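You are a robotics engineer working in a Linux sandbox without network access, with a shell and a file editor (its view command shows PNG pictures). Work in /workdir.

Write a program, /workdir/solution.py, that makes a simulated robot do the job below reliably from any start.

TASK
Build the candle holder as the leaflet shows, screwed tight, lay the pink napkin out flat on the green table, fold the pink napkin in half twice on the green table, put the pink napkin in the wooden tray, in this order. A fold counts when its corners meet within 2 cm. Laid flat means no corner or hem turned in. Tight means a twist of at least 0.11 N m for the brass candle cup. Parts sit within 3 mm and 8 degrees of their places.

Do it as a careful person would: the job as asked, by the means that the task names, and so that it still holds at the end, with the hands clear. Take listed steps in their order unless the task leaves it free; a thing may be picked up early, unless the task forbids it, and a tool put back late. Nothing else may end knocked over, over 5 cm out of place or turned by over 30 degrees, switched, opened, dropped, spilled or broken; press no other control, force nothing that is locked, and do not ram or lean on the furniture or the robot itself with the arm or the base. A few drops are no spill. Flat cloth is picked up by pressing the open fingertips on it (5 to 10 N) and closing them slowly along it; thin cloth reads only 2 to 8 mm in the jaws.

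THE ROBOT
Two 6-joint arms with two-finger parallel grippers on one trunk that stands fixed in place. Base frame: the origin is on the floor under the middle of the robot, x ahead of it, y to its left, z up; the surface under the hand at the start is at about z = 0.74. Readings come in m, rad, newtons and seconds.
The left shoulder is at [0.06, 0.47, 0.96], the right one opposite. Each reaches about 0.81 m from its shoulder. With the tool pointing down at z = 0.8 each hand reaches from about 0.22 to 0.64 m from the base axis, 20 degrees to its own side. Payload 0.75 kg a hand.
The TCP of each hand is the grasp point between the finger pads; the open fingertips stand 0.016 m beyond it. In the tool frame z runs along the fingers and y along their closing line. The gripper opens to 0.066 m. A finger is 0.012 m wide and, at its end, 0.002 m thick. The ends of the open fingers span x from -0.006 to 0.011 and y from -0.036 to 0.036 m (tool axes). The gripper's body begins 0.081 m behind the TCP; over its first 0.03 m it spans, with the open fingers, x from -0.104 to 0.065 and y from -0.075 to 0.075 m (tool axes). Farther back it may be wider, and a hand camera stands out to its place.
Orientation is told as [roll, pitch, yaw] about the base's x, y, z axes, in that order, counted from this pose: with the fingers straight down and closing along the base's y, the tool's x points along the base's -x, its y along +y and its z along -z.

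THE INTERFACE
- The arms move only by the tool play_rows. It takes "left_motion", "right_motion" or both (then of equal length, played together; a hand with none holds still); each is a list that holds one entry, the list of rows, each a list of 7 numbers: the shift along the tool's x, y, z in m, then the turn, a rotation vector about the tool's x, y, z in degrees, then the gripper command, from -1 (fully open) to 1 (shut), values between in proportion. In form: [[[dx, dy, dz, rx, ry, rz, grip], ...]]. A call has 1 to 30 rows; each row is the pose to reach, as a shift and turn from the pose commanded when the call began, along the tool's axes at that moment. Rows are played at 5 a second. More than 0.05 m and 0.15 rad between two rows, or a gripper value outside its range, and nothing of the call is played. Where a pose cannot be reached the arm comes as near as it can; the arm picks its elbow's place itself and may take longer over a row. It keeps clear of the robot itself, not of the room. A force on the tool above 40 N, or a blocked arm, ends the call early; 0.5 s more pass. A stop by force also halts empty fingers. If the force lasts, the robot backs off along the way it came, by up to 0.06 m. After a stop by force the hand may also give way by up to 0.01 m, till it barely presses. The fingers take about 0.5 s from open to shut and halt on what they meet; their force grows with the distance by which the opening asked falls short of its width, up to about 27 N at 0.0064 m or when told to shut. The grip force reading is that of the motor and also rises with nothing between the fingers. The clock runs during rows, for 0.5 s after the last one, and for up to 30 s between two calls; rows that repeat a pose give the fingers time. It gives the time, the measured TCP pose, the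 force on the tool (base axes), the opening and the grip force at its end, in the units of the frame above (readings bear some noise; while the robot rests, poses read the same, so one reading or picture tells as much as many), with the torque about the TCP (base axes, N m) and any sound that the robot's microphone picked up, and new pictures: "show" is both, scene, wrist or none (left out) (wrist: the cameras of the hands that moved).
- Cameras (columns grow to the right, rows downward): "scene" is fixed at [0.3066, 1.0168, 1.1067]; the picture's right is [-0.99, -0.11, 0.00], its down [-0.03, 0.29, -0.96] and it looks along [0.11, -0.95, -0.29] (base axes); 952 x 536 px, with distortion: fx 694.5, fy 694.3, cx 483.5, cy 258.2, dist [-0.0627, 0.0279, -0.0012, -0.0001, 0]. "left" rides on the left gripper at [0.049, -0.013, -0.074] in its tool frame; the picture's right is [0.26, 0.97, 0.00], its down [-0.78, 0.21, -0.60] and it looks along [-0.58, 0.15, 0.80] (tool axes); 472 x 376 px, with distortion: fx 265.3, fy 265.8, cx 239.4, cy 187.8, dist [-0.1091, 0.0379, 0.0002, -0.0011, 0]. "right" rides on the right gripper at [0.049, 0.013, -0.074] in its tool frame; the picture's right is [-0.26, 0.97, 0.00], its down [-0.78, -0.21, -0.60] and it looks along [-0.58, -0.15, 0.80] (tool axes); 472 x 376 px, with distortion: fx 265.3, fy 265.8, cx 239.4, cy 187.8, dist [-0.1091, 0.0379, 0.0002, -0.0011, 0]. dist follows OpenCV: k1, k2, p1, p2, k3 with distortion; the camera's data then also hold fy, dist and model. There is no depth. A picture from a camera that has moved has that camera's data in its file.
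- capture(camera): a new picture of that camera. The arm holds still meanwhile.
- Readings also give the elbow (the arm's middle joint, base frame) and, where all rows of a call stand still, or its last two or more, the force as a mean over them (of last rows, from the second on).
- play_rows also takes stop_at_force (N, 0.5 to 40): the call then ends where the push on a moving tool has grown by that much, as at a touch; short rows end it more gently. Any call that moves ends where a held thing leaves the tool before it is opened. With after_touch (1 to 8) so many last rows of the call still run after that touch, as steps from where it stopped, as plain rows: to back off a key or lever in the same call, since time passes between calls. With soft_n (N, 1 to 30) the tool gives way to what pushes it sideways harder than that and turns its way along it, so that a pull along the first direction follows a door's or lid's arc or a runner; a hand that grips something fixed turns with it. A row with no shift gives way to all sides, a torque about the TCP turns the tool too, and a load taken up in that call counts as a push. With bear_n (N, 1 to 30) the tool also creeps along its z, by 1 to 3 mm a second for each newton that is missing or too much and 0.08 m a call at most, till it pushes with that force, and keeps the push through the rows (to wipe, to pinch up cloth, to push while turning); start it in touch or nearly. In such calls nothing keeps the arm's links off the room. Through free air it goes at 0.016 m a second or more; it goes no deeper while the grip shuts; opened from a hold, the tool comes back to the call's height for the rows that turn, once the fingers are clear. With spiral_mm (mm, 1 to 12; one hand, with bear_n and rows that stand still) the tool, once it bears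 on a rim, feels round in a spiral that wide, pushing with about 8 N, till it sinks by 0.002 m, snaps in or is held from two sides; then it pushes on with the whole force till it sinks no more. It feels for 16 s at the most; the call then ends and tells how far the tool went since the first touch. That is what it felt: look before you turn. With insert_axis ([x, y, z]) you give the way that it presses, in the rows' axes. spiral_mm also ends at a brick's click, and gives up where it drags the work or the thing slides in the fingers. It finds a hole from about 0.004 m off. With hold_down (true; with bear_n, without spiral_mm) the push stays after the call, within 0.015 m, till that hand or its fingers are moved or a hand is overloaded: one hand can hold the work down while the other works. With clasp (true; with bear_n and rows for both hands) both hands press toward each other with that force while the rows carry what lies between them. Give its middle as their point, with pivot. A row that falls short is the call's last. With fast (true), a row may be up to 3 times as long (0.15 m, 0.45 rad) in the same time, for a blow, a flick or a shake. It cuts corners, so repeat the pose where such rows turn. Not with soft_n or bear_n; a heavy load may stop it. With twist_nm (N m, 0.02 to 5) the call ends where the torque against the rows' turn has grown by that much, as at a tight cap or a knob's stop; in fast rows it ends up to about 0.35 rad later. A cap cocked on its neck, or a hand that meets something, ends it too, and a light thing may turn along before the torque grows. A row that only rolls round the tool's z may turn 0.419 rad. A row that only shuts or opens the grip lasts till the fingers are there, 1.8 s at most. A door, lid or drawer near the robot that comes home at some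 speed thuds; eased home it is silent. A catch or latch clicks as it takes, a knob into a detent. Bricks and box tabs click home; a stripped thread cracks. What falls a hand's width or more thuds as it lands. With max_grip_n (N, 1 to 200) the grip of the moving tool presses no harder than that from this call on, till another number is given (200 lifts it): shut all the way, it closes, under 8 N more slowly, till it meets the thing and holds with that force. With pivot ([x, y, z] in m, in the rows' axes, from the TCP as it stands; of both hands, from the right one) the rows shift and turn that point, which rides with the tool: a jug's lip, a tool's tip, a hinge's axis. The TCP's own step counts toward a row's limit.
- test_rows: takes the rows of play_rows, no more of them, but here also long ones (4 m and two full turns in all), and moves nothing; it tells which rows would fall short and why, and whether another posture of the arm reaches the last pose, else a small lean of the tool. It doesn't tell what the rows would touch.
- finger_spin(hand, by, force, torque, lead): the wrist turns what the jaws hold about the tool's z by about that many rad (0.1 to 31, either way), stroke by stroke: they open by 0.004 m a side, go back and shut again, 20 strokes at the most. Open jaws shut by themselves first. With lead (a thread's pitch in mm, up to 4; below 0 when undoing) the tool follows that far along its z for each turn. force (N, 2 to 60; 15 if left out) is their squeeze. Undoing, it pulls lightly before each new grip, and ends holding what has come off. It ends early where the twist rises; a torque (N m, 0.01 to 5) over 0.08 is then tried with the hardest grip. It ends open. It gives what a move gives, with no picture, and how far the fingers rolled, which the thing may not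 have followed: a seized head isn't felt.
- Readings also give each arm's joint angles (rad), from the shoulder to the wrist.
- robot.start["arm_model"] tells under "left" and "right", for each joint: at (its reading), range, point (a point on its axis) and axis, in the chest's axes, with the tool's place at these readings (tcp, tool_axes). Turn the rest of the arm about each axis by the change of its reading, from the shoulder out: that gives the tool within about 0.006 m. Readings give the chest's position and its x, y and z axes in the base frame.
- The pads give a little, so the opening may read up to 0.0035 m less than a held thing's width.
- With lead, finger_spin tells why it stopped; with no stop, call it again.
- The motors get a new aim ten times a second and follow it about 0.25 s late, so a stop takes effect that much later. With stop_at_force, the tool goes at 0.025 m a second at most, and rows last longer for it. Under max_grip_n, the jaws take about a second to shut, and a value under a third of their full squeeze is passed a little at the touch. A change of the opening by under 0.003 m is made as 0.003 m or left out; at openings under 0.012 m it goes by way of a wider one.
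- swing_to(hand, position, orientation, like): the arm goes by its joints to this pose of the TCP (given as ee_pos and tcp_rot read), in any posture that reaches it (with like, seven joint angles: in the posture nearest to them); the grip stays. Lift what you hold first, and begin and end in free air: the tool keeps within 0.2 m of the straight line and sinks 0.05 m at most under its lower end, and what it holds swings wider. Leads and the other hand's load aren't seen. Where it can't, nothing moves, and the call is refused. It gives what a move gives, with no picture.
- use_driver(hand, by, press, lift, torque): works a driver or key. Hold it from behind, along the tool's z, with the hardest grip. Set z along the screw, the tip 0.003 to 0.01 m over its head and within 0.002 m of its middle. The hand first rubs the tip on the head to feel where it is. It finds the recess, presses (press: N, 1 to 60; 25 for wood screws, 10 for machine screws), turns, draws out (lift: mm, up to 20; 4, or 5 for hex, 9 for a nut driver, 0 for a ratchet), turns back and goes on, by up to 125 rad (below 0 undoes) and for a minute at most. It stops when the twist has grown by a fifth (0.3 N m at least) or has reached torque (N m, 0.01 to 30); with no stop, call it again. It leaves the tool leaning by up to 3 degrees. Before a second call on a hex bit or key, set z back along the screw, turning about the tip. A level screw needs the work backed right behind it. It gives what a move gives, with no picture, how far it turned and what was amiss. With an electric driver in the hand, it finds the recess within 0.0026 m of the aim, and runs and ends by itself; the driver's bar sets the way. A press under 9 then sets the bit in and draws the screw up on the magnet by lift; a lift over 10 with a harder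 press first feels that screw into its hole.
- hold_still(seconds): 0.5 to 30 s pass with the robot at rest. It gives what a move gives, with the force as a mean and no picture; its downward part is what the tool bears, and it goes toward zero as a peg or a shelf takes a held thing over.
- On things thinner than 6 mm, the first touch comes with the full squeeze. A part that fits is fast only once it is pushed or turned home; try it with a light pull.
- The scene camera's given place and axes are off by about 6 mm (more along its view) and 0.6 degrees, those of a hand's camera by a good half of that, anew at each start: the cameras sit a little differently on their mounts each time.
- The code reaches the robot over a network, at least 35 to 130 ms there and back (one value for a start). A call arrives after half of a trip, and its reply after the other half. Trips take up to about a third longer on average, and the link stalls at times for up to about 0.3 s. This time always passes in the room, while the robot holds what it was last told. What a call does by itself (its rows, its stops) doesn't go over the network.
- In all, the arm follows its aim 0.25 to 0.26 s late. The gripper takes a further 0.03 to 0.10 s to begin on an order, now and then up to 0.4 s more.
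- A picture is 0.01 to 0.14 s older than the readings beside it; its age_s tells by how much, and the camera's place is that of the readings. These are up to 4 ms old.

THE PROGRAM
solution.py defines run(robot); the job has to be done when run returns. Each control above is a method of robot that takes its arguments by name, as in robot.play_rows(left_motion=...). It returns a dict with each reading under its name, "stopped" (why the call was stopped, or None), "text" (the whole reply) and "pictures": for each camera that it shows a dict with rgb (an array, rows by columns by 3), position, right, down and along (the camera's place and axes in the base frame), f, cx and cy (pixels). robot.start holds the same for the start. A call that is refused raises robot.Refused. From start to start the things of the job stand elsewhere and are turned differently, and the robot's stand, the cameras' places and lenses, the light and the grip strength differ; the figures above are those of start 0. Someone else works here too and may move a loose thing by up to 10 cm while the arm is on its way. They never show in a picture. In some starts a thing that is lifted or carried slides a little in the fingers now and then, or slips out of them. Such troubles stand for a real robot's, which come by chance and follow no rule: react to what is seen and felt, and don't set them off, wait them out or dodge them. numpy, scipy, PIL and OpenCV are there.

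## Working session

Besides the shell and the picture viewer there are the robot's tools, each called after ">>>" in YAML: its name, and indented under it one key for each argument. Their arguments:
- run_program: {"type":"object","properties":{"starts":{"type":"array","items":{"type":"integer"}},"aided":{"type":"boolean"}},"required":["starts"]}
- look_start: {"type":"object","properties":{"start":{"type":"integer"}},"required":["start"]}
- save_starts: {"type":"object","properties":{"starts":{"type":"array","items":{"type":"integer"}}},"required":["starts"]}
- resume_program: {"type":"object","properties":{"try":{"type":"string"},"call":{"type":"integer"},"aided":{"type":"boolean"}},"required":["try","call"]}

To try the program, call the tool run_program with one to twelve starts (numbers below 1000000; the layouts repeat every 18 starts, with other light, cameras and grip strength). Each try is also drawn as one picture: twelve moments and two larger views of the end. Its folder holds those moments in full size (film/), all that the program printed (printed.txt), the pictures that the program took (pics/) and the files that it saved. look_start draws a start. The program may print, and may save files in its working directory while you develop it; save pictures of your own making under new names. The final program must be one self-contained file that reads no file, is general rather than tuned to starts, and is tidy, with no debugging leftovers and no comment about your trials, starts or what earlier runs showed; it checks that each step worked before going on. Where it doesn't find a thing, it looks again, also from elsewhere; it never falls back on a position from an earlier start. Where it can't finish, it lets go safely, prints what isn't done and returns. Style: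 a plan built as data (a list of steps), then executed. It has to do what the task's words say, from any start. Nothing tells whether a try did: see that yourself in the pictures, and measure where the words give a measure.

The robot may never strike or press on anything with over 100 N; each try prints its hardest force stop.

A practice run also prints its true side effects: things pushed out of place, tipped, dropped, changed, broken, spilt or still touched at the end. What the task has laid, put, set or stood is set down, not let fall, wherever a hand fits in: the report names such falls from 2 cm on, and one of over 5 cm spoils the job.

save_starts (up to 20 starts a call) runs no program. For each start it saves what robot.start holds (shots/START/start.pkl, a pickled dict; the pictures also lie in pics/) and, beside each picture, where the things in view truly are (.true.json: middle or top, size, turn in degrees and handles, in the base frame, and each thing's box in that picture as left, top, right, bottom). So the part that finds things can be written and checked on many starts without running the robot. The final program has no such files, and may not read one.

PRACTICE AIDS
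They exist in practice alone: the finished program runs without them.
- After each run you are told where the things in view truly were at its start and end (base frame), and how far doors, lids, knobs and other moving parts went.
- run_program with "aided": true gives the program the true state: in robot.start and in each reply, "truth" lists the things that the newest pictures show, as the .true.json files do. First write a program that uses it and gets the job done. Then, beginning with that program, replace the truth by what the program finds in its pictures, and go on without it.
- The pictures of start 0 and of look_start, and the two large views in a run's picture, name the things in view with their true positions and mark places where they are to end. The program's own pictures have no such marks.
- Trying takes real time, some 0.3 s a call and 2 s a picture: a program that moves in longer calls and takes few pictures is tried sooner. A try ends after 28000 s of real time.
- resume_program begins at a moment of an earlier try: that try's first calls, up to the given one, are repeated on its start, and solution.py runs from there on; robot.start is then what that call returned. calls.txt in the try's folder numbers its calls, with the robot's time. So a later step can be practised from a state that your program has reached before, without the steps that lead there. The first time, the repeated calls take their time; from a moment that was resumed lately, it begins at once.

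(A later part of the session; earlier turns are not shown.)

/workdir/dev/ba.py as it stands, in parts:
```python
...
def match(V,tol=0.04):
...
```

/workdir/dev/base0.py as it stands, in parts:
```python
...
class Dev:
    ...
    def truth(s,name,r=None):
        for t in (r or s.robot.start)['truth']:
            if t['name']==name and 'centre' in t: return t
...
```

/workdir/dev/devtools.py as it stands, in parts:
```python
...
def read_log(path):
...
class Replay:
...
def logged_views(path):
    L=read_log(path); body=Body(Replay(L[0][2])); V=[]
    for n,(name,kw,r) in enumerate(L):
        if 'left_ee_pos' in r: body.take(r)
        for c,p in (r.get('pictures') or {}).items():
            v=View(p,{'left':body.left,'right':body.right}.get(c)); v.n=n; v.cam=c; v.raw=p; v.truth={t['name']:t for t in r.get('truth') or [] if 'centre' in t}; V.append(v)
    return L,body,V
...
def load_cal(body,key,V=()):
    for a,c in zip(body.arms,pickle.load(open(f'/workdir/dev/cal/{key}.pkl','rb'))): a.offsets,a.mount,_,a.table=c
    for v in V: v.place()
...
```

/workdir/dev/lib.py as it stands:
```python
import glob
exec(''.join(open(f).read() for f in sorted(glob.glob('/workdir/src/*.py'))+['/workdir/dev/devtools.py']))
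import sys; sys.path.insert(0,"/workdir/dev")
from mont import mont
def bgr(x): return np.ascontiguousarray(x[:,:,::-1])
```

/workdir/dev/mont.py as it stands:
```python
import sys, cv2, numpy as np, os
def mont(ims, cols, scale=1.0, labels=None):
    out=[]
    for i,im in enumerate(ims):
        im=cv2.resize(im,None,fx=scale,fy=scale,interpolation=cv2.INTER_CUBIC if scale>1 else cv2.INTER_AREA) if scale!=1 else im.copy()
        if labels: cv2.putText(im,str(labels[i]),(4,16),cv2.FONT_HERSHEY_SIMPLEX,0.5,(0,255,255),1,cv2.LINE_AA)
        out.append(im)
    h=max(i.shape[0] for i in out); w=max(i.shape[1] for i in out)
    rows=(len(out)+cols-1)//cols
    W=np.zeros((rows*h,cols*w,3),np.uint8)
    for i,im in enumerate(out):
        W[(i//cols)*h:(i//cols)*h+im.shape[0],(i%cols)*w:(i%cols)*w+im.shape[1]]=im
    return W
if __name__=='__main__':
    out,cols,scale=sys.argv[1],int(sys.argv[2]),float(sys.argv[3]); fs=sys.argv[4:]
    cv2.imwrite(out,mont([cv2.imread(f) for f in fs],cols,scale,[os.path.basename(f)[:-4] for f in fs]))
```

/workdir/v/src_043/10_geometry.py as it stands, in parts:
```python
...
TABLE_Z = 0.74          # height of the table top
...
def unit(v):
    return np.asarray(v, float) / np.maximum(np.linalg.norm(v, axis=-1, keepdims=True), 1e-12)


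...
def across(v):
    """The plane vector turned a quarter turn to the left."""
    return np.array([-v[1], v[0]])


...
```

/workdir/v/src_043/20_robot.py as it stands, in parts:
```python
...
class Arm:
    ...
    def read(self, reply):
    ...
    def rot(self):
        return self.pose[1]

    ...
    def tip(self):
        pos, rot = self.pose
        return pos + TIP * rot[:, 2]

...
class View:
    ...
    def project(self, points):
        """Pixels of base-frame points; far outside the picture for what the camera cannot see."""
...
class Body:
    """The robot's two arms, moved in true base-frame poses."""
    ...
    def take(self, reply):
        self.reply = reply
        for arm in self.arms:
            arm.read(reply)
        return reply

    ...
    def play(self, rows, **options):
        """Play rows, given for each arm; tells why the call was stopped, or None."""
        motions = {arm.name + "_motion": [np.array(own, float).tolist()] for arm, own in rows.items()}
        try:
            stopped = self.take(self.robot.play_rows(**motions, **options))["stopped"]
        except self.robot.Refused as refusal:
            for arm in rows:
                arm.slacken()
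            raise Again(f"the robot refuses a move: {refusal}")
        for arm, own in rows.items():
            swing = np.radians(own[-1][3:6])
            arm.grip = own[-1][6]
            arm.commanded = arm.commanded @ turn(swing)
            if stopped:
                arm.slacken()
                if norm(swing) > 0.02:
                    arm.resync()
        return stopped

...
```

```bash
cd /workdir; for s in 29 0 3 33 10; do echo == $s; grep -E '^W (STEP|fold|pinch|carried|line)|^LOOK' runs/044_start$s/dev.txt | awk '/STEP fold the napkin in half$/{p=1} p' | cut -c1-260 | head -24; done
```

```text
== 29
W STEP fold the napkin in half
W fold (array([0.3955, 0.018 ]), 0.0348357475379617) (array([0.3825, 0.07  ]), 0.18000000000000002) 0.278 [[-0.0, -0.0, -0.0, -0.0, -0.0, -0.0, -0.0], [-0.1, -0.1, -0.1, -0.1, -0.1, -0.1, -0.1]]
W line left [-0.001 -0.   ]
W line right [0.001 0.   ]
W pinch [12, 12] [0.0018, 0.0018] [0.0018, 0.0018]
W carried [0.0018, 0.0018] [[507, 258, 12], [564, -56, 6], [555, -56, 5], [497, 252, 11]]
W carried [0.0018, 0.0018] [[446, 241, 2], [500, -74, 11], [495, -79, 12], [443, 240, 1]]
LOOK 73 rt 391 area 0.497 [160. 312. 151. 302.] [346. 342.] [162. 328.] [ 1.  4.  4. 11.] True 0.51 0.755 [[445, 240, 2], [500, -74, 10], [495, -79, 11], [443, 240, 1]]
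W STEP fold the napkin in half again
W fold (array([0.3928, 0.0711]), 1.7536619834395648) (array([0.3775, 0.    ]), 2.941592653589793) -0.116 [[0.2, 0.2, 0.2, 0.2, 0.2, 0.2, 0.2], [-0.5, -0.5, -0.5, -0.5, -0.5, -0.5, -0.5]]
W line left [ 0.0005 -0.0025]
W line right [ 0.0005 -0.0029]
W pinch [15, 12] [0.0027, 0.0024] [0.0027, 0.0024]
W carried [0.0027, 0.0024] [[249, 88, 13], [274, 80, 13], [269, 81, 11], [259, 91, 17]]
W carried [0.0027, 0.0027] [[309, 91, 2], [319, 71, 0], [319, 76, 1], [322, 89, 1]]
LOOK 95 rt 572 area 0.258 [153. 148. 162. 159.] [212. 228.] [170. 176.] [ 3. 14. 15.  0.] True 0.26 0.767 [[309, 90, 3], [319, 71, 0], [319, 76, 1], [321, 89, 1]]
W STEP find the tray
W STEP put the napkin in the tray
W pinch [15] [0.0042] [0.0042]
W carried [0.0042] [[364, 39, 3], [369, 26, 0], [370, 31, 1], [370, 38, 3]]
W carried [0.0042] [[431, -36, 4], [432, -50, 0], [434, -46, 1], [436, -39, 3]]
W carried [0.0039] [[461, -264, 6], [437, -266, 6], [442, -264, 6], [459, -262, 6]]
LOOK 122 rt 722 area 0.245 [154. 139. 150. 161.] [210. 217.] [167. 164.] [13.  0.  9.  6.] True 0.25 0.775 [[465, -266, 7], [440, -267, 6], [446, -266, 6], [463, -264, 6]]
== 0
W STEP fold the napkin in half
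W fold (array([ 0.414 , -0.0115]), -0.05835244370580406) (array([0.3825, 0.07  ]), 0.18000000000000002) 0.281 [[-0.0, -0.0, -0.0, -0.0, -0.0, -0.0, -0.0], [-0.1, -0.1, -0.1, -0.1, -0.1, -0.1, -0.1]]
W line left [-0.0055  0.0003]
W line right [-0.  0.]
W pinch [8, 8] [0.0019, 0.0019] [0.0019, 0.0019]
W carried [0.0019, 0.0019] [[513, 269, 15], [572, -49, 7], [566, -54, 3], [493, 260, 13]]
W carried [0.0019, 0.0019] [[445, 253, 2], [508, -66, 5], [506, -70, 1], [440, 250, 1]]
LOOK 142 rt 669 area 0.507 [157. 319. 164. 285.] [346. 337.] [168. 333.] [ 6.  7.  3. 10.] True 0.52 0.751 [[445, 252, 3], [508, -66, 5], [506, -70, 1], [440, 250, 1]]
W STEP fold the napkin in half again
W fold (array([0.3899, 0.072 ]), 1.7617197435022494) (array([0.39, 0.  ]), 2.941592653589793) -0.128 [[0.2, 0.2, 0.2, 0.2, 0.2, 0.2, 0.2], [-0.4, -0.4, -0.4, -0.4, -0.4, -0.4, -0.4]]
W line left [ 0.0006 -0.0029]
W line right [ 0.0002 -0.001 ]
W pinch [9, 10] [0.0034, 0.0027] [0.0034, 0.0027]
W carried [0.0034, 0.0027] [[258, 106, 10], [282, 111, 25], [276, 104, 6], [266, 99, 5]]
W carried [0.0034, 0.0027] [[322, 102, 3], [341, 105, 1], [322, 101, 1], [318, 98, 1]]
LOOK 164 rt 810 area 0.267 [159. 154. 157. 154.] [216. 225.] [170. 173.] [26.  3.  7.  1.] True 0.27 0.758 [[322, 102, 2], [342, 105, 1], [322, 101, 1], [318, 98, 1]]
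W STEP find the tray
W STEP put the napkin in the tray
W pinch [11] [0.0027] [0.0027]
W carried [0.0027] [[383, 54, 4], [400, 58, 1], [382, 59, 2], [376, 50, 2]]
W carried [0.0027] [[457, -26, 3], [472, -30, 1], [455, -21, 1], [447, -28, 1]]
W carried [0.0027] [[442, -306, 8], [448, -303, 6], [439, -293, 8], [427, -297, 8]]
LOOK 191 rt 1019 area 0.268 [162. 157. 153. 161.] [224. 223.] [171. 175.] [11.  1.  7. 15.] True 0.26 0.766 [[445, -308, 8], [452, -305, 6], [443, -293, 8], [432, -297, 8]]
== 3
W STEP fold the napkin in half
W fold (array([ 0.4657, -0.0063]), 0.01936130081202636) (array([0.395, 0.054]), 0.08000000000000002) 0.274 [[-0.0, -0.0, -0.0, -0.0, -0.0, -0.0, -0.0], [-0.1, -0.1, -0.1, -0.1, -0.1, -0.1, -0.1]]
W line left [0. 0.]
W line right [-0.0045 -0.0001]
W pinch [10, 14] [0.0019, 0.0015] [0.0019, 0.0015]
W carried [0.0019, 0.0015] [[510, 222, 9], [510, 228, 7], [552, -92, 12], [549, -72, 19]]
W carried [0.0015, 0.0015] [[462, 220, 1], [467, 228, 3], [495, -92, 14], [471, -75, 9]]
LOOK 109 rt 543 area 0.511 [159. 314. 163. 292.] [347. 339.] [168. 328.] [ 4.  7. 11.  6.] True 0.51 0.754 [[462, 220, 1], [467, 228, 3], [495, -92, 14], [471, -75, 9]]
W STEP fold the napkin in half again
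W fold (array([0.4062, 0.0565]), 1.6573274323609932) (array([0.39 , 0.016]), 3.041592653589793) -0.128 [[-0.0, -0.0, -0.0, -0.0, -0.0, -0.0, -0.0], [-0.6, -0.6, -0.6, -0.6, -0.6, -0.6, -0.6]]
W line left [ 0.0002 -0.002 ]
W line right [ 0.0005 -0.0055]
W pinch [12, 12] [0.0031, 0.0022] [0.0031, 0.0022]
W carried [0.0031, 0.0022] [[247, 95, 3], [247, 106, 6], [267, 101, 11], [263, 90, 19]]
W carried [0.0031, 0.0022] [[304, 95, 9], [307, 106, 9], [317, 103, 1], [327, 79, 2]]
LOOK 131 rt 710 area 0.269 [162. 155. 147. 150.] [217. 217.] [175. 166.] [12. 14.  4.  8.] True 0.27 0.759 [[304, 95, 9], [307, 106, 9], [317, 103, 1], [327, 80, 2]]
W STEP find the tray
W STEP put the napkin in the tray
W pinch [13] [0.0022] [0.0022]
W carried [0.0019] [[355, 55, 16], [364, 59, 19], [373, 70, 1], [374, 43, 2]]
W carried [0.0019] [[394, -23, 16], [404, -21, 20], [417, -11, 1], [412, -38, 2]]
W carried [0.0019] [[392, -309, 19], [404, -307, 24], [413, -287, 6], [415, -314, 7]]
LOOK 157 rt 866 area 0.268 [161. 162. 158. 145.] [220. 222.] [173. 185.] [13. 34.  2.  1.] True 0.27 0.773 [[393, -313, 18], [403, -313, 22], [416, -291, 6], [416, -317, 7]]
== 33
W STEP fold the napkin in half
W fold (array([0.4427, 0.0186]), -0.006925446516935496) (array([0.395, 0.054]), 0.08000000000000002) 0.283 [[-0.0, -0.0, -0.0, -0.0, -0.0, -0.0, -0.0], [-0.1, -0.1, -0.1, -0.1, -0.1, -0.1, -0.1]]
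W line left [ 0.0025 -0.    ]
W line right [-0.0005  0.    ]
W pinch [9, 11] [0.0017, 0.002] [0.0017, 0.002]
W carried [0.0017, 0.002] [[543, 221, 13], [564, -83, 26], [551, -94, 12], [521, 227, 5]]
W carried [0.0017, 0.002] [[466, 227, 10], [490, -81, 11], [500, -93, 1], [465, 231, 1]]
LOOK 153 rt 967 area 0.524 [160. 319. 156. 308.] [352. 351.] [168. 338.] [7. 4. 8. 8.] True 0.51 0.754 [[466, 227, 10], [490, -81, 11], [500, -93, 1], [465, 231, 1]]
W STEP fold the napkin in half again
W fold (array([0.4093, 0.0649]), 1.6907203848281982) (array([0.39 , 0.016]), 3.041592653589793) -0.116 [[0.1, 0.1, 0.1, 0.1, 0.1, 0.1, 0.1], [-0.6, -0.6, -0.6, -0.6, -0.6, -0.6, -0.6]]
W line left [ 0.001  -0.0079]
W line right [ 0.0007 -0.0055]
W pinch [10, 10] [0.0041, 0.0017] [0.0041, 0.0017]
W carried [0.0041, 0.0017] [[237, 97, 14], [279, 106, 41], [266, 121, 26], [252, 93, -10]]
W carried [0.0041, 0.0017] [[316, 102, 12], [355, 99, 0], [335, 118, 2], [296, 99, 1]]
LOOK 175 rt 1080 area 0.276 [177. 143. 158. 152.] [217. 228.] [184. 171.] [20.  5.  8.  3.] True 0.28 0.762 [[315, 102, 12], [355, 99, 0], [334, 118, 1], [295, 99, 1]]
W STEP find the tray
W STEP put the napkin in the tray
W pinch [13] [0.0024] [0.0024]
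W carried [0.0024] [[363, 61, 10], [401, 51, 0], [385, 74, 2], [342, 59, 1]]
W carried [0.0024] [[412, -4, 12], [446, -21, 0], [435, 4, 2], [389, -4, 1]]
W carried [0.002] [[453, -228, 15], [484, -207, 6], [476, -208, 9], [436, -235, 6]]
LOOK 201 rt 1246 area 0.274 [182. 145. 156. 150.] [225. 222.] [184. 175.] [32.  4.  3.  7.] True 0.27 0.767 [[453, -225, 17], [485, -205, 6], [477, -206, 9], [436, -230, 6]]
== 10
W STEP fold the napkin in half
W fold (array([ 0.4951, -0.0014]), 0.03497195771142425) (array([0.4325, 0.054 ]), 0.08000000000000002) 0.284 [[-0.0, -0.0, -0.0, -0.0, -0.0, -0.0, -0.0], [-0.2, -0.2, -0.2, -0.2, -0.2, -0.2, -0.2]]
W line left [-0.0025 -0.0001]
W line right [-0.0005 -0.    ]
W pinch [21, 11] [0.002, 0.002] [0.002, 0.002]
W carried [0.002, 0.002] [[557, 229, 13], [593, -89, 7], [584, -89, 3], [545, 226, 16]]
W carried [0.002, 0.002] [[511, 217, 14], [537, -100, 3], [535, -100, 1], [510, 218, 1]]
LOOK 174 rt 831 area 0.51 [164. 317. 157. 300.] [351. 344.] [167. 326.] [4. 3. 5. 2.] True 0.51 0.754 [[511, 217, 14], [537, -100, 3], [535, -100, 1], [510, 218, 1]]
W STEP fold the napkin in half again
W fold (array([0.4484, 0.0516]), 1.6258932723262447) (array([0.415, 0.   ]), 3.041592653589793) -0.116 [[-0.2, -0.1, -0.0, -0.0, 0.1, 0.2, 0.3], [-0.9, -0.8, -0.7, -0.7, -0.7, -0.7, -0.7]]
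W line left [-0.0001  0.0015]
W line right [ 0.     -0.0005]
W pinch [17, 11] [0.0038, 0.0023] [0.0038, 0.0023]
W carried [0.0035, 0.0023] [[275, 96, 29], [318, 84, 37], [297, 95, 29], [275, 65, -1]]
W carried [0.0035, 0.0023] [[352, 93, 5], [404, 67, 1], [362, 97, 1], [323, 70, 1]]
LOOK 197 rt 1016 area 0.271 [187. 142. 158. 144.] [218. 230.] [191. 173.] [31.  0.  4.  7.] True 0.28 0.759 [[351, 93, 5], [404, 67, 1], [361, 97, 1], [322, 69, 1]]
W STEP find the tray
W STEP put the napkin in the tray
W pinch [14] [0.0023] [0.0023]
W carried [0.0023] [[400, 34, 4], [439, 22, 1], [411, 51, 1], [364, 14, 1]]
W carried [0.0023] [[465, -41, 1], [500, -63, 1], [484, -27, 1], [423, -50, 1]]
W carried [0.0023] [[520, -304, 10], [550, -283, 6], [541, -285, 8], [488, -323, 6]]
LOOK 224 rt 1185 area 0.277 [148. 186. 144. 140.] [219. 216.] [190. 191.] [27.  5.  7.  1.] True 0.28 0.774 [[519, -304, 10], [549, -281, 6], [540, -284, 8], [487, -322, 6]]
```

```bash
cd /workdir; python3 - <<'E'
exec(open('dev/lib.py').read())
L=read_log('runs/044_start29')
for n,(name,kw,r) in enumerate(L):
    for t in r.get('truth') or []:
        if t['name']=='pink napkin': last=t
print(last)
E
ls runs/044_start29 | head -50; cat runs/044_start29/printed.txt | tail -5
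```

```text
{'name': 'pink napkin', 'centre': [0.396, -0.355, 0.751], 'corners': [[0.308, -0.298, 0.752], [0.33, -0.435, 0.759], [0.478, -0.425, 0.746], [0.463, -0.264, 0.746]], 'top_z': 0.775, 'own_corners': [[0.465, -0.266, 0.747], [0.44, -0.267, 0.746], [0.446, -0.266, 0.746], [0.463, -0.264, 0.746]], 'lies_open': 0.25}
calls.txt
dev.txt
film
film.png
log.pkl
nap021.png
nap042.png
nap054.png
nap073.png
nap095.png
nap122.png
pics
printed.txt
solution.py
state018.pkl
state054.pkl
state073.pkl
state095.pkl
state099.pkl
left: [] rt 722
```

```bash
cd /workdir; cat dev/p6.py; echo ----; cat dev/p9.py; echo ----; cat dev/p5.py; echo ---; cat dev/r1.py; echo; for s in 22 4 8 11; do echo == $s; grep -E '^W (STEP|fold|pinch|carried|line)|^LOOK' runs/044_start$s/dev.txt | awk '/STEP fold the napkin in half$/{p=1} p' | cut -c1-260 | head -15; done
```

```text
"""scene pictures before a look: run:n ..."""
exec(open('/workdir/dev/lib.py').read())
ims=[]; names=[]
for a in sys.argv[3:]:
    s,n=a.split(':'); L,b,V=logged_views(f'runs/{sys.argv[1]}_start{s}'); load_cal(b,s,V)
    for v in [v for v in V if v.cam=='scene' and v.n<int(n)][-int(sys.argv[2]):]:
        T=v.truth['pink napkin']; x,y=v.project(np.array(T['centre'])+[0,0,0.03]).astype(int); im=cv2.resize(bgr(v.rgb)[y-70:y+70,x-90:x+90],None,fx=2,fy=2,interpolation=cv2.INTER_CUBIC)
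        ims.append(im); names.append(f'{s}:{v.n}'); b.take(L[v.n-1][2])
        print(s,v.n,[[round(x*1000) for x in (c[0],c[1],c[2]-TABLE_Z)] for c in T['own_corners']],[((a.tip-at((0,0)))*1000).round().astype(int).tolist() for a in b.arms],[a.rot[:,2].round(1).tolist() for a in b.arms])
cv2.imwrite('v/a.png',mont(ims,4,1,names))
----
"""larger scene crops before a look: run k s:n ..."""
exec(open('/workdir/dev/lib.py').read())
ims=[]; names=[]
for a in sys.argv[3:]:
    s,n=a.split(':'); L,b,V=logged_views(f'runs/{sys.argv[1]}_start{s}'); load_cal(b,s,V)
    for v in [v for v in V if v.cam=='scene' and v.n<int(n)][-3:][:int(sys.argv[2])]:
        T=v.truth['pink napkin']; x,y=v.project(np.array(T['centre'])).astype(int); y=np.clip(y,125,536-125); im=cv2.resize(bgr(v.rgb)[y-125:y+125,x-85:x+85],None,fx=2,fy=2,interpolation=cv2.INTER_CUBIC)
        ims.append(im); names.append(f'{s}:{v.n}')
        print(s,v.n,[[round(x*1000) for x in (c[0],c[1],c[2]-TABLE_Z)] for c in T['own_corners']])
    del L,V
cv2.imwrite('v/a.png',mont(ims,4,1,names))
----
"""montage of crops: run:n ..."""
exec(open('/workdir/dev/lib.py').read())
cols=int(sys.argv[2]); half=int(sys.argv[3]); ims=[]; names=[]
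for a in sys.argv[4:]:
    s,n=a.split(':'); im=cv2.imread(f'runs/{sys.argv[1]}_start{s}/nap{int(n):03d}.png')
    m=(im[...,0]==255)&(im[...,1]==120); ys,xs=np.nonzero(m); cy,cx=(ys.min()+ys.max())//2,(xs.min()+xs.max())//2
    im=cv2.copyMakeBorder(im,300,300,300,300,0); ims.append(im[cy+300-half:cy+300+half,cx+300-half:cx+300+half]); names.append(a)
cv2.imwrite('v/a.png',mont(ims,cols,min(1.0,1400/cols/2/half),names))
---
"""LOOK after each step name, with true corner gaps"""
import sys,re,glob,ast,numpy as np,itertools
for b in sys.argv[1].split(','):
  for d in sorted(glob.glob(f'/workdir/runs/{b}_start*'),key=lambda s:int(s.split('start')[1])):
    step=None
    try: lines=open(d+'/dev.txt').read().split('\n')
    except: continue
    for l in lines:
        if l.startswith('W STEP'): step=l[7:]
        if l.startswith('LOOK') and step and re.search(sys.argv[2],step) and '[[' in l:
            c=np.array(ast.literal_eval(l[l.index('[['):]))
            g=sorted(np.linalg.norm(a[:2]-b_[:2]) for a,b_ in itertools.combinations(c,2))
            print(d.split('/')[-1],step[-10:],l[5:l.index('[[')].replace('.]',']').replace('. ',' '),'gaps',np.round(g).astype(int),'z',c[:,2])

== 22
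W STEP fold the napkin in half
W fold (array([0.3981, 0.0496]), 0.0006875637626866382) (array([0.3825, 0.07  ]), 0.18000000000000002) 0.283 [[-0.0, -0.0, -0.0, -0.0, -0.0, -0.0, -0.0], [-0.1, -0.1, -0.1, -0.1, -0.1, -0.1, -0.1]]
W line left [0. 0.]
W line right [0.001 0.   ]
W pinch [8, 11] [0.002, 0.0017] [0.002, 0.0017]
W carried [0.002, 0.0017] [[496, 257, 19], [561, -57, 11], [545, -55, 6], [494, 232, 28]]
W carried [0.002, 0.0017] [[438, 246, 9], [501, -69, 1], [487, -66, 1], [417, 220, 1]]
LOOK 73 rt 413 area 0.498 [148. 301. 149. 309.] [331. 347.] [167. 330.] [32.  7.  0.  9.] True 0.51 0.768 [[439, 245, 9], [501, -69, 1], [487, -66, 1], [417, 221, 1]]
W STEP fold the napkin in half again
W fold (array([0.3903, 0.0765]), 1.7681919906099555) (array([0.39, 0.  ]), 2.941592653589793) -0.116 [[0.3, 0.3, 0.3, 0.3, 0.3, 0.3, 0.3], [-0.4, -0.4, -0.4, -0.4, -0.4, -0.4, -0.4]]
W line left [ 0.0001 -0.0005]
W line right [-0.  0.]
W pinch [9, 9] [0.0017, 0.0028] [0.0017, 0.0025]
W carried [0.0017, 0.0025] [[261, 88, 8], [281, 62, 12], [284, 4, 1], [231, 29, 1]]
W carried [0.0017, 0.0025] [[317, 77, 8], [330, 48, 1], [331, 3, 1], [282, 16, 1]]
== 4
W STEP fold the napkin in half
W fold (array([0.404 , 0.0468]), -0.023104509537404283) (array([0.3825, 0.07  ]), 0.18000000000000002) 0.283 [[-0.0, -0.0, -0.0, -0.0, -0.0, -0.0, -0.0], [-0.1, -0.1, -0.1, -0.1, -0.1, -0.1, -0.1]]
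W line left [-0.0005  0.    ]
W line right [ 0.0005 -0.    ]
W pinch [9, 10] [0.002, 0.002] [0.002, 0.002]
W carried [0.002, 0.002] [[522, 254, 17], [572, -60, 12], [525, -79, 27], [482, 241, 10]]
W carried [0.0018, 0.002] [[444, 239, 10], [500, -75, 1], [478, -93, 1], [444, 232, 1]]
LOOK 73 rt 428 area 0.506 [158. 311. 160. 306.] [346. 349.] [163. 337.] [ 3.  1. 20.  9.] True 0.51 0.756 [[444, 239, 10], [499, -74, 1], [477, -92, 1], [444, 232, 1]]
W STEP fold the napkin in half again
W fold (array([0.3864, 0.0668]), 1.7302928946769307) (array([0.39, 0.  ]), 2.941592653589793) -0.128 [[0.2, 0.2, 0.2, 0.2, 0.2, 0.2, 0.2], [-0.4, -0.4, -0.4, -0.4, -0.4, -0.4, -0.4]]
W line left [-0.0007  0.0044]
W line right [-0.0003  0.002 ]
W pinch [10, 10] [0.0018, 0.002] [0.0018, 0.002]
W carried [0.0015, 0.002] [[246, 79, 17], [283, 78, 9], [304, -44, 1], [188, -68, -35]]
W carried [0.0015, 0.002] [[323, 66, 10], [327, 65, 1], [326, -46, 1], [240, -119, 1]]
== 8
W STEP fold the napkin in half
W fold (array([ 0.4152, -0.0087]), -0.005798403345748326) (array([0.3825, 0.07  ]), 0.18000000000000002) 0.274 [[-0.0, -0.0, -0.0, -0.0, -0.0, -0.0, -0.0], [-0.1, -0.1, -0.1, -0.1, -0.1, -0.1, -0.1]]
W line left [-0.0005  0.    ]
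W line right [ 0.0015 -0.    ]
W pinch [15, 14] [0.0018, 0.0018] [0.0018, 0.0018]
W carried [0.0018, 0.0018] [[498, 255, 11], [547, -52, 13], [552, -52, 7], [497, 256, 9]]
W carried [0.0018, 0.0018] [[440, 242, 1], [491, -70, 1], [488, -68, 3], [439, 245, 1]]
LOOK 139 rt 670 area 0.501 [154. 314. 164. 287.] [345. 334.] [169. 328.] [7. 6. 3. 7.] True 0.51 0.753 [[440, 241, 1], [491, -70, 1], [488, -68, 3], [439, 245, 1]]
W STEP fold the napkin in half again
W fold (array([0.3864, 0.0738]), 1.774890972594968) (array([0.39, 0.  ]), 2.941592653589793) -0.128 [[0.3, 0.3, 0.3, 0.3, 0.3, 0.3, 0.3], [-0.3, -0.3, -0.3, -0.3, -0.3, -0.3, -0.3]]
W line left [ 0.0015 -0.0073]
W line right [ 0.0009 -0.0044]
W STEP fold the napkin in half again
LOOK 154 rt 754 area 0.46 [158. 291. 157. 279.] [321. 330.] [168. 298.] [3. 6. 3. 1.] True 0.46 0.766 [[442, 224, 2], [493, -49, 1], [491, -47, 2], [440, 229, 1]]
W STEP lay the napkin out flat
== 11
W STEP fold the napkin in half
W fold (array([ 0.4157, -0.0029]), -0.05900119889055766) (array([0.3825, 0.07  ]), 0.18000000000000002) 0.279 [[-0.0, -0.0, -0.0, -0.0, -0.0, -0.0, -0.0], [-0.1, -0.1, -0.1, -0.1, -0.1, -0.1, -0.1]]
W line left [ 0.0015 -0.0001]
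W line right [-0.  0.]
W pinch [12, 16] [0.0019, 0.0015] [0.0019, 0.0015]
W carried [0.0019, 0.0015] [[496, 254, 10], [572, -51, 1], [563, -57, 5], [485, 251, 10]]
W carried [0.0019, 0.0015] [[443, 241, 5], [499, -71, 5], [489, -77, 3], [441, 240, 1]]
LOOK 132 rt 914 area 0.506 [150. 309. 156. 303.] [348. 335.] [167. 330.] [ 6. 12.  8. 13.] True 0.5 0.763 [[442, 240, 3], [499, -71, 4], [489, -77, 3], [441, 239, 1]]
W STEP fold the napkin in half again
W fold (array([0.3891, 0.071 ]), 1.7424269723278747) (array([0.39, 0.  ]), 2.941592653589793) -0.128 [[0.2, 0.2, 0.2, 0.2, 0.2, 0.2, 0.2], [-0.4, -0.4, -0.4, -0.4, -0.4, -0.4, -0.4]]
W line left [ 0.0003 -0.002 ]
W line right [ 0.0009 -0.0049]
W STEP fold the napkin in half again
LOOK 147 rt 1024 area 0.463 [156. 291. 152. 276.] [320. 325.] [168. 301.] [4. 6. 5. 1.] True 0.46 0.761 [[442, 224, 3], [501, -46, 4], [493, -58, 2], [443, 224, 1]]
W STEP lay the napkin out flat
```

```bash
cd /workdir; cat > dev/t1.py <<'E'
"""scene crop at the hang of a fold: batch step(1|2) starts"""
exec(open('/workdir/dev/lib.py').read())
import re
ims=[]; names=[]
for s in sys.argv[3:]:
    d=f'runs/{sys.argv[1]}_start{s}'; lines=open(d+'/dev.txt').read().split('\n'); step=None; n=None; ns=[]
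    for l in lines:
        if l.startswith('W STEP'): step=l
        m=re.match(r'  \[(\d+)\] capture scene',l)
        if m and step and step.endswith('in half' if sys.argv[2]=='1' else 'again'): ns.append(int(m[1]))
    L,b,V=logged_views(d); load_cal(b,s,V)
    for v in [v for v in V if v.cam=='scene' and v.n in ns[:2]]:
        T=v.truth['pink napkin']; x,y=v.project(np.array(T['centre'])).astype(int); y=np.clip(y,110,536-110); im=cv2.resize(bgr(v.rgb)[y-110:y+110,x-85:x+85],None,fx=2,fy=2,interpolation=cv2.INTER_CUBIC)
        ims.append(im); names.append(f'{s}:{v.n}')
    del L,V
cv2.imwrite('v/a.png',mont(ims,4,1,names))
E
python3 dev/t1.py 044 1 22 4 3 29
```

```text
(no output)
```

View /workdir/v/a.png

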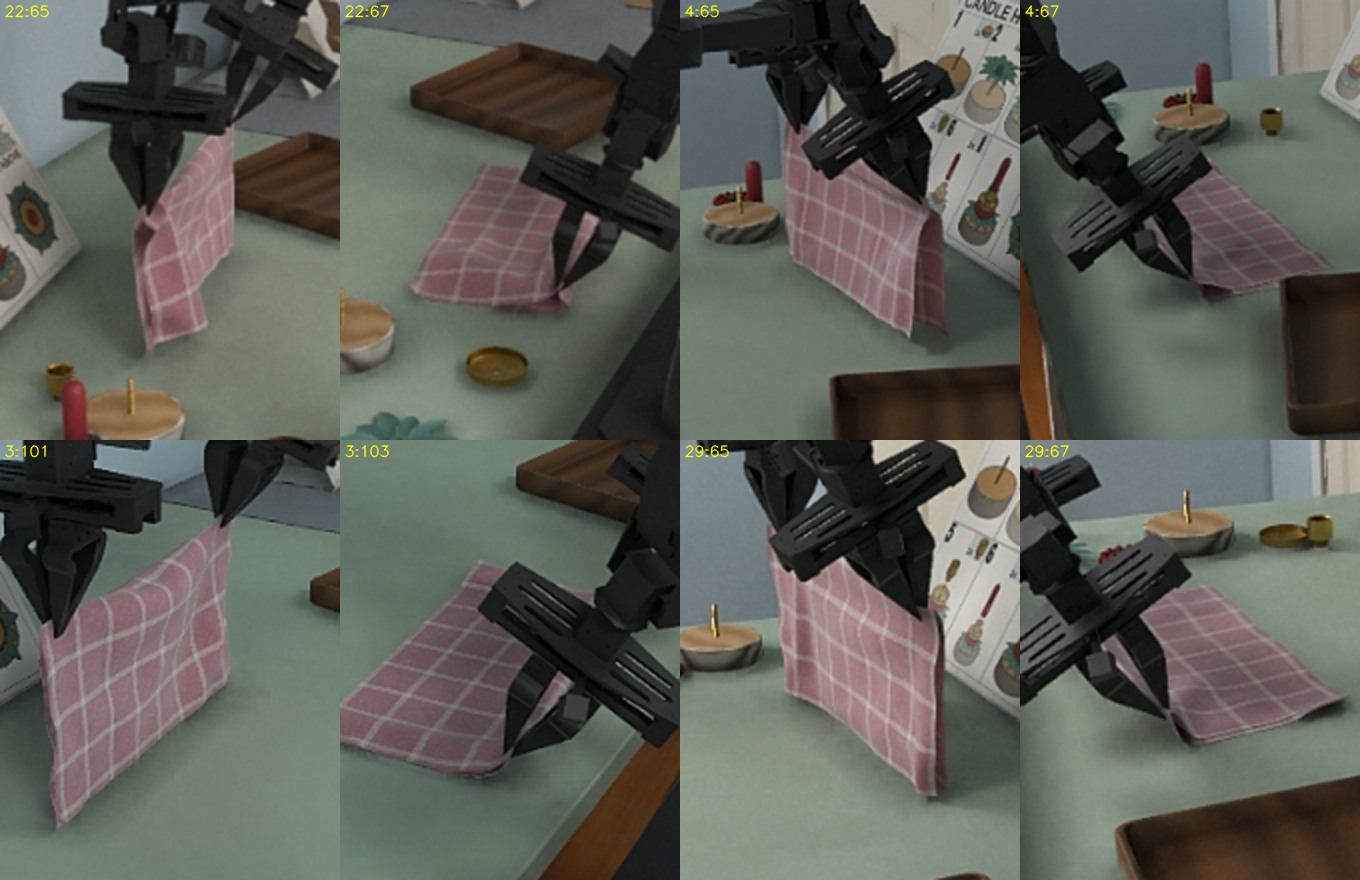

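```bash
cd /workdir; cat > dev/t2.py <<'E'
"""hand positions during a fold's pinch, along the closing line: batch step starts"""
exec(open('/workdir/dev/lib.py').read())
import re
for s in sys.argv[3:]:
    d=f'runs/{sys.argv[1]}_start{s}'; lines=open(d+'/dev.txt').read().split('\n'); step=None; ns=[]; offs=[]
    for l in lines:
        if l.startswith('W STEP'): step=l
        ok=step and step.endswith('in half' if sys.argv[2]=='1' else 'again')
        m=re.match(r'  \[(\d+)\] capture (left|right)',l)
        if m and ok: ns.append(int(m[1]))
        if l.startswith('W line') and ok: offs.append(np.array(l[l.index('[')+1:-1].split(),float))
    L=read_log(d); b=Body(Replay(L[0][2])); load_cal(b,s); n=ns[0]
    b.take(L[n-1][2]); base={a:(a.tip.copy(),unit(a.rot[:2,1])) for a in b.arms}
    print(s,[ (o*1000).round(1) for o in offs[:2]], [a.rot[:,0].round(2) for a in b.arms])
    for k in range(n+2,n+9):
        if L[k][0]!='play_rows': continue
        b.take(L[k][2]); row=[]
        for a,o in zip(b.arms,offs):
            t,w=base[a]; w=w*np.sign(w[1 if sys.argv[2]=='2' else 0]); e=a.tip[:2]-t[:2]-o
            row.append(f"e={1000*e@w:5.1f} side={1000*e@across(w):5.1f} z={1000*(a.tip[2]-TABLE_Z):5.1f} tilt={np.degrees(a.rot[2,1]*np.sign(a.rot[:2,1]@w)):4.1f} w={1000*a.width:4.1f} F={a.force.round(0)}")
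        print('  ',k,' | '.join(row))
E
python3 dev/t2.py 044 2 29 0 33 10 8 11
```

```text
29 [array([ 0.5, -2.5]), array([ 0.5, -2.9])] [array([-0.96, -0.18,  0.19]), array([-0.86, -0.15, -0.49])]
   78 e=  1.8 side=  0.7 z=  4.1 tilt= 0.2 w=55.8 F=[1. 0. 4.] | e= -5.2 side= -4.3 z= 10.2 tilt= 0.3 w=55.8 F=[0. 2. 4.]
   79 e=  2.2 side=  1.6 z=  0.8 tilt=-0.4 w=55.5 F=[-3.  4. 15.] | e= -7.5 side= -4.3 z=  4.0 tilt=-0.4 w=55.8 F=[-2. -6. 12.]
   80 e=  0.6 side=  2.6 z=  0.8 tilt=-0.7 w=19.5 F=[ 2. -2. 15.] | e= -5.4 side= -4.4 z=  3.8 tilt=-0.2 w=18.0 F=[-0. -1. 10.]
   81 e=  2.2 side=  4.0 z=  1.8 tilt=-0.3 w=20.1 F=[ 4. -3. -3.] | e= -4.7 side= -4.8 z=  5.7 tilt=-0.2 w=17.7 F=[ 5. 14. -7.]
   82 e=  1.6 side=  3.5 z=  2.2 tilt=-0.5 w= 2.7 F=[ 6. -5. -0.] | e= -4.7 side= -4.9 z=  6.8 tilt=-0.1 w= 2.4 F=[ 5. 13. -1.]
   83 e=  5.8 side=  5.6 z= 16.0 tilt= 0.7 w= 2.7 F=[-2.  1. -4.] | e= -4.3 side= -3.1 z= 29.6 tilt= 0.1 w= 2.4 F=[ 5. 13. -7.]
   84 e= 26.9 side= 80.7 z=177.2 tilt=-1.4 w= 2.7 F=[ 10. -10.   0.] | e=-33.0 side= 59.3 z=176.9 tilt=-0.0 w= 2.4 F=[ 5. 11. -2.]
0 [array([ 0.6, -2.9]), array([ 0.2, -1. ])] [array([-0.96, -0.19,  0.2 ]), array([-0.9 , -0.17, -0.4 ])]
   147 e= -0.2 side= -2.5 z=  8.3 tilt= 0.0 w=55.9 F=[-14.  12.   3.] | e=  0.4 side= -4.6 z= 11.0 tilt= 0.3 w=55.9 F=[ -4. -12.   3.]
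   148 e= -2.3 side= -1.6 z= -0.7 tilt=-0.2 w=55.9 F=[ 5. -3.  9.] | e=  0.1 side= -3.6 z=  3.4 tilt= 0.1 w=55.9 F=[-2. -4. 10.]
   149 e= -1.2 side= -0.7 z= -0.6 tilt=-0.1 w=20.5 F=[ 6. -4.  9.] | e=  0.3 side= -3.6 z=  3.4 tilt= 0.2 w=20.5 F=[-1. -4. 11.]
   150 e= -3.7 side= -1.6 z=  4.3 tilt=-0.2 w=19.8 F=[ 8. -7. -4.] | e=  2.1 side= -4.5 z=  5.3 tilt= 0.4 w=19.8 F=[ 4. 15. -5.]
   151 e= -4.1 side= -0.8 z=  5.1 tilt=-0.3 w= 3.4 F=[ 1. -1. -1.] | e=  1.1 side= -3.9 z=  5.5 tilt= 0.0 w= 2.7 F=[ 3.  8. -2.]
   152 e= -3.0 side= -1.1 z= 24.6 tilt=-0.0 w= 3.4 F=[ 14. -11.  -4.] | e=  1.4 side= -4.6 z= 28.9 tilt= 0.5 w= 2.7 F=[ 6. 15. -6.]
   153 e= 18.4 side= 70.8 z=174.1 tilt=-2.0 w= 3.4 F=[ 11. -10.  -1.] | e=-30.7 side= 51.2 z=176.1 tilt= 0.2 w= 2.7 F=[ 3. 13. -2.]
33 [array([ 1. , -7.9]), array([ 0.7, -5.5])] [array([-0.99, -0.13,  0.09]), array([-0.82, -0.09, -0.57])]
   158 e= -2.4 side=  1.2 z=  9.7 tilt=-0.4 w=55.8 F=[-14.  14.   3.] | e= -0.9 side= -1.6 z= 15.6 tilt= 0.8 w=56.1 F=[-1.  2.  3.]
   159 e= -1.1 side=  3.0 z=  0.3 tilt=-0.2 w=55.4 F=[-1. -0. 10.] | e= -3.1 side= -0.7 z=  5.3 tilt= 0.2 w=56.1 F=[-2. -6. 10.]
   160 e=  1.0 side=  2.2 z=  0.1 tilt=-0.0 w=24.8 F=[ 3. -3. 11.] | e= -2.0 side= -0.1 z=  5.2 tilt= 0.2 w=22.8 F=[-1. -1.  9.]
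   161 e= -0.2 side=  1.9 z=  3.7 tilt=-0.1 w=24.1 F=[ 2. -2. -4.] | e= -2.1 side= -0.8 z=  7.0 tilt=-0.2 w=25.2 F=[-0.  1. -4.]
   162 e= -0.5 side=  1.9 z=  4.1 tilt=-0.3 w= 4.1 F=[ 6. -7. -2.] | e= -0.7 side= -1.8 z=  8.6 tilt= 0.3 w= 1.7 F=[ 3.  9. -1.]
   163 e=  2.1 side=  2.6 z= 20.3 tilt= 0.5 w= 4.1 F=[ 2. -2. -5.] | e= -3.2 side= -0.7 z= 29.9 tilt=-0.0 w= 1.7 F=[ 6. 13. -5.]
   164 e= 35.0 side= 85.0 z=174.8 tilt=-1.2 w= 4.1 F=[ 10. -10.   0.] | e=-33.1 side= 64.5 z=179.8 tilt=-0.1 w= 1.7 F=[ 4. 11. -2.]
10 [array([-0.1,  1.5]), array([ 0. , -0.5])] [array([-0.98, -0.05, -0.2 ]), array([-0.62, -0.02, -0.79])]
   180 e= -2.2 side= -0.3 z=  4.7 tilt=-0.0 w=56.0 F=[ 1. -1.  2.] | e=  1.8 side= -0.3 z= 15.5 tilt= 0.5 w=56.0 F=[ -4. -13.   5.]
   181 e= -1.5 side=  0.2 z=  2.1 tilt=-0.3 w=56.0 F=[ 1. -2. 17.] | e=  2.0 side= -0.4 z=  7.4 tilt= 0.5 w=56.0 F=[-2. -1. 11.]
   182 e= -0.2 side= -0.3 z=  2.2 tilt=-0.2 w=22.3 F=[-5.  4. 18.] | e=  1.0 side= -1.6 z=  7.4 tilt= 0.4 w=24.4 F=[-1. -2. 10.]
   183 e=  1.4 side=  1.0 z=  2.6 tilt=-0.2 w=22.0 F=[ 8. -7.  3.] | e=  0.6 side= -1.0 z=  8.0 tilt= 0.1 w=21.7 F=[ 4. 14. -7.]
   184 e=  0.9 side=  0.8 z=  3.1 tilt=-0.3 w= 3.8 F=[ 3. -3.  1.] | e= -0.6 side= -1.8 z=  8.8 tilt=-0.1 w= 2.3 F=[ 2.  6. -1.]
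   185 e=  4.3 side=  4.1 z= 16.3 tilt= 0.6 w= 3.8 F=[ 11. -11.  -5.] | e= -0.4 side=  0.5 z= 29.6 tilt= 0.2 w= 2.3 F=[ 5. 13. -8.]
   186 e= 23.6 side= 97.7 z=168.2 tilt=-2.9 w= 3.8 F=[ 10. -11.  -2.] | e=-43.0 side= 68.8 z=181.0 tilt=-0.0 w= 2.3 F=[ 3. 10. -2.]
8 [array([ 1.5, -7.3]), array([ 0.9, -4.4])] [array([-0.94, -0.2 ,  0.29]), array([-0.94, -0.19, -0.29])]
   144 e= -2.5 side= -0.7 z=  8.6 tilt=-0.2 w=55.6 F=[-14.  13.   3.] | e= -1.9 side= -4.6 z=  9.4 tilt= 0.3 w=55.6 F=[1. 2. 3.]
   145 e= -2.0 side=  0.0 z=  2.8 tilt=-0.3 w=55.6 F=[-11.   9.  12.] | e= -4.2 side= -3.5 z=  4.2 tilt=-0.1 w=55.6 F=[-0. -3. 14.]
   146 e= -3.3 side= -0.8 z=  3.0 tilt=-0.4 w=22.4 F=[-2.  1. 12.] | e= -2.9 side= -3.8 z=  4.0 tilt=-0.0 w=24.1 F=[-0. -2. 14.]
   147 e= -3.3 side= -2.0 z=  3.5 tilt=-0.4 w=22.4 F=[ 17. -14.  -5.] | e= -1.7 side= -3.8 z=  4.3 tilt= 0.2 w=24.5 F=[ 4.  9. -4.]
   148 e= -4.0 side= -2.9 z=  9.2 tilt=-0.5 w=10.5 F=[ 3. -3. -0.] | e= -2.2 side= -2.8 z=  4.6 tilt= 0.2 w= 2.4 F=[ 3.  7. -1.]
   149 e= -4.1 side= -2.9 z=  9.7 tilt=-0.5 w=32.5 F=[-5.  4.  0.] | e= -2.8 side= -2.4 z=  5.2 tilt=-0.0 w=33.3 F=[ 2.  3. -1.]
   150 e= -3.6 side= -2.7 z= 53.4 tilt=-0.6 w=32.5 F=[ 0. -0. -4.] | e= -4.9 side= -1.4 z= 48.6 tilt=-0.7 w=33.3 F=[-0. -1. -5.]
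11 [array([ 0.3, -2. ]), array([ 0.9, -4.9])] [array([-0.96, -0.18,  0.2 ]), array([-0.91, -0.16, -0.39])]
   137 e= -3.6 side= -0.6 z=  9.7 tilt=-0.2 w=55.9 F=[-15.  14.   3.] | e= -0.8 side= -5.4 z= 11.4 tilt= 0.1 w=55.9 F=[-1.  2.  3.]
   138 e= -3.9 side= -0.0 z=  0.4 tilt=-0.2 w=55.9 F=[ 3. -1.  8.] | e= -0.6 side= -6.8 z=  7.7 tilt= 0.4 w=55.9 F=[-1. -2. 14.]
   139 e= -3.7 side=  0.8 z=  0.5 tilt=-0.2 w=33.1 F=[ 2. -1.  9.] | e= -2.0 side= -7.0 z=  7.6 tilt=-0.3 w=32.7 F=[-1. -4. 14.]
   140 e= -3.5 side= -0.5 z=  4.0 tilt=-0.2 w=20.1 F=[ 15. -14.   0.] | e=  0.0 side= -5.9 z=  7.7 tilt= 0.5 w=17.9 F=[ 4.  9. -4.]
   141 e= -2.3 side=  0.5 z=  4.1 tilt= 0.1 w=11.0 F=[ 5. -5. -0.] | e= -0.7 side= -5.5 z=  8.8 tilt= 0.2 w= 1.5 F=[ 2.  5. -1.]
   142 e= -2.0 side=  0.7 z=  4.2 tilt= 0.1 w=33.1 F=[ 2. -2. -4.] | e=  0.3 side= -5.3 z=  8.9 tilt= 0.5 w=33.4 F=[ 3.  7. -3.]
   143 e= -0.7 side=  1.3 z= 50.7 tilt= 0.3 w=33.1 F=[-1.  0. -5.] | e= -0.9 side= -4.5 z= 57.2 tilt= 0.4 w=33.4 F=[ 5. 11. -3.]
```

```bash
cd /workdir; cat dev/ed.py; cat dev/lib.py | head -30; cat dev/q4.py | head -30; rm -rf v/src_044; cp -r src v/src_044
```

```text
def sub(f,a,b,n=1):
    s=open('/workdir/'+f).read(); assert s.count(a)>=1,(f,a); assert n!=1 or s.count(a)==1,(f,a,s.count(a)); open('/workdir/'+f,'w').write(s.replace(a,b))
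def cut(f,a,z,b):
    """replace from the start of a up to the start of z"""
    s=open('/workdir/'+f).read(); i=s.index(a); j=s.index(z,i+1) if z else len(s); open('/workdir/'+f,'w').write(s[:i]+b+s[j:])
R,PL,SE,PS,H,NS,N,P='src/20_robot.py','src/25_planning.py','src/40_seeing.py','src/50_parts_seeing.py','src/55_holder.py','src/60_napkin_seeing.py','src/65_napkin.py','src/80_plan.py'
import glob
exec(''.join(open(f).read() for f in sorted(glob.glob('/workdir/src/*.py'))+['/workdir/dev/devtools.py']))
import sys; sys.path.insert(0,"/workdir/dev")
from mont import mont
def bgr(x): return np.ascontiguousarray(x[:,:,::-1])
"""flatness measures against the truth, from logged looks"""
exec(open('/workdir/dev/lib.py').read())
import re
for d in sorted(glob.glob(f'runs/{sys.argv[1]}_start*')):
    looks=[l for l in open(d+'/dev.txt') if l.startswith('LOOK') and float(l.split()[5])>0.93]
    if not looks: continue
    L,b,V=logged_views(d); load_cal(b,d.split('start')[1],V)
    for l in looks:
        n=int(l.split()[1]); vs=[v for v in V if n-1<=v.n<=n and v.arm]
        t=vs[-1].truth.get('pink napkin') or vs[0].truth['pink napkin']; c=np.array(t['own_corners'])
        nap=Napkin(vs,c.mean(0)[:2])
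        off=np.linalg.norm(nap.quad[:,None]-c[:,:2],axis=2); k=off.argmin(1); c=c[k]
        print(d[-2:],n,round(nap.area/SIDE**2,2),int(nap.is_flat()),'miss',(nap.missing*1000).round().astype(int),'off',(off.min(1)*1000).round().astype(int),'z',((c[:,2]-TABLE_Z)*1000).round().astype(int),'diag',(np.linalg.norm(c[:2]-c[2:],axis=1)*1000).round().astype(int),(nap.diagonals*1000).round().astype(int),t['lies_open'],round((t['top_z']-TABLE_Z)*1000))
    del L,V
```

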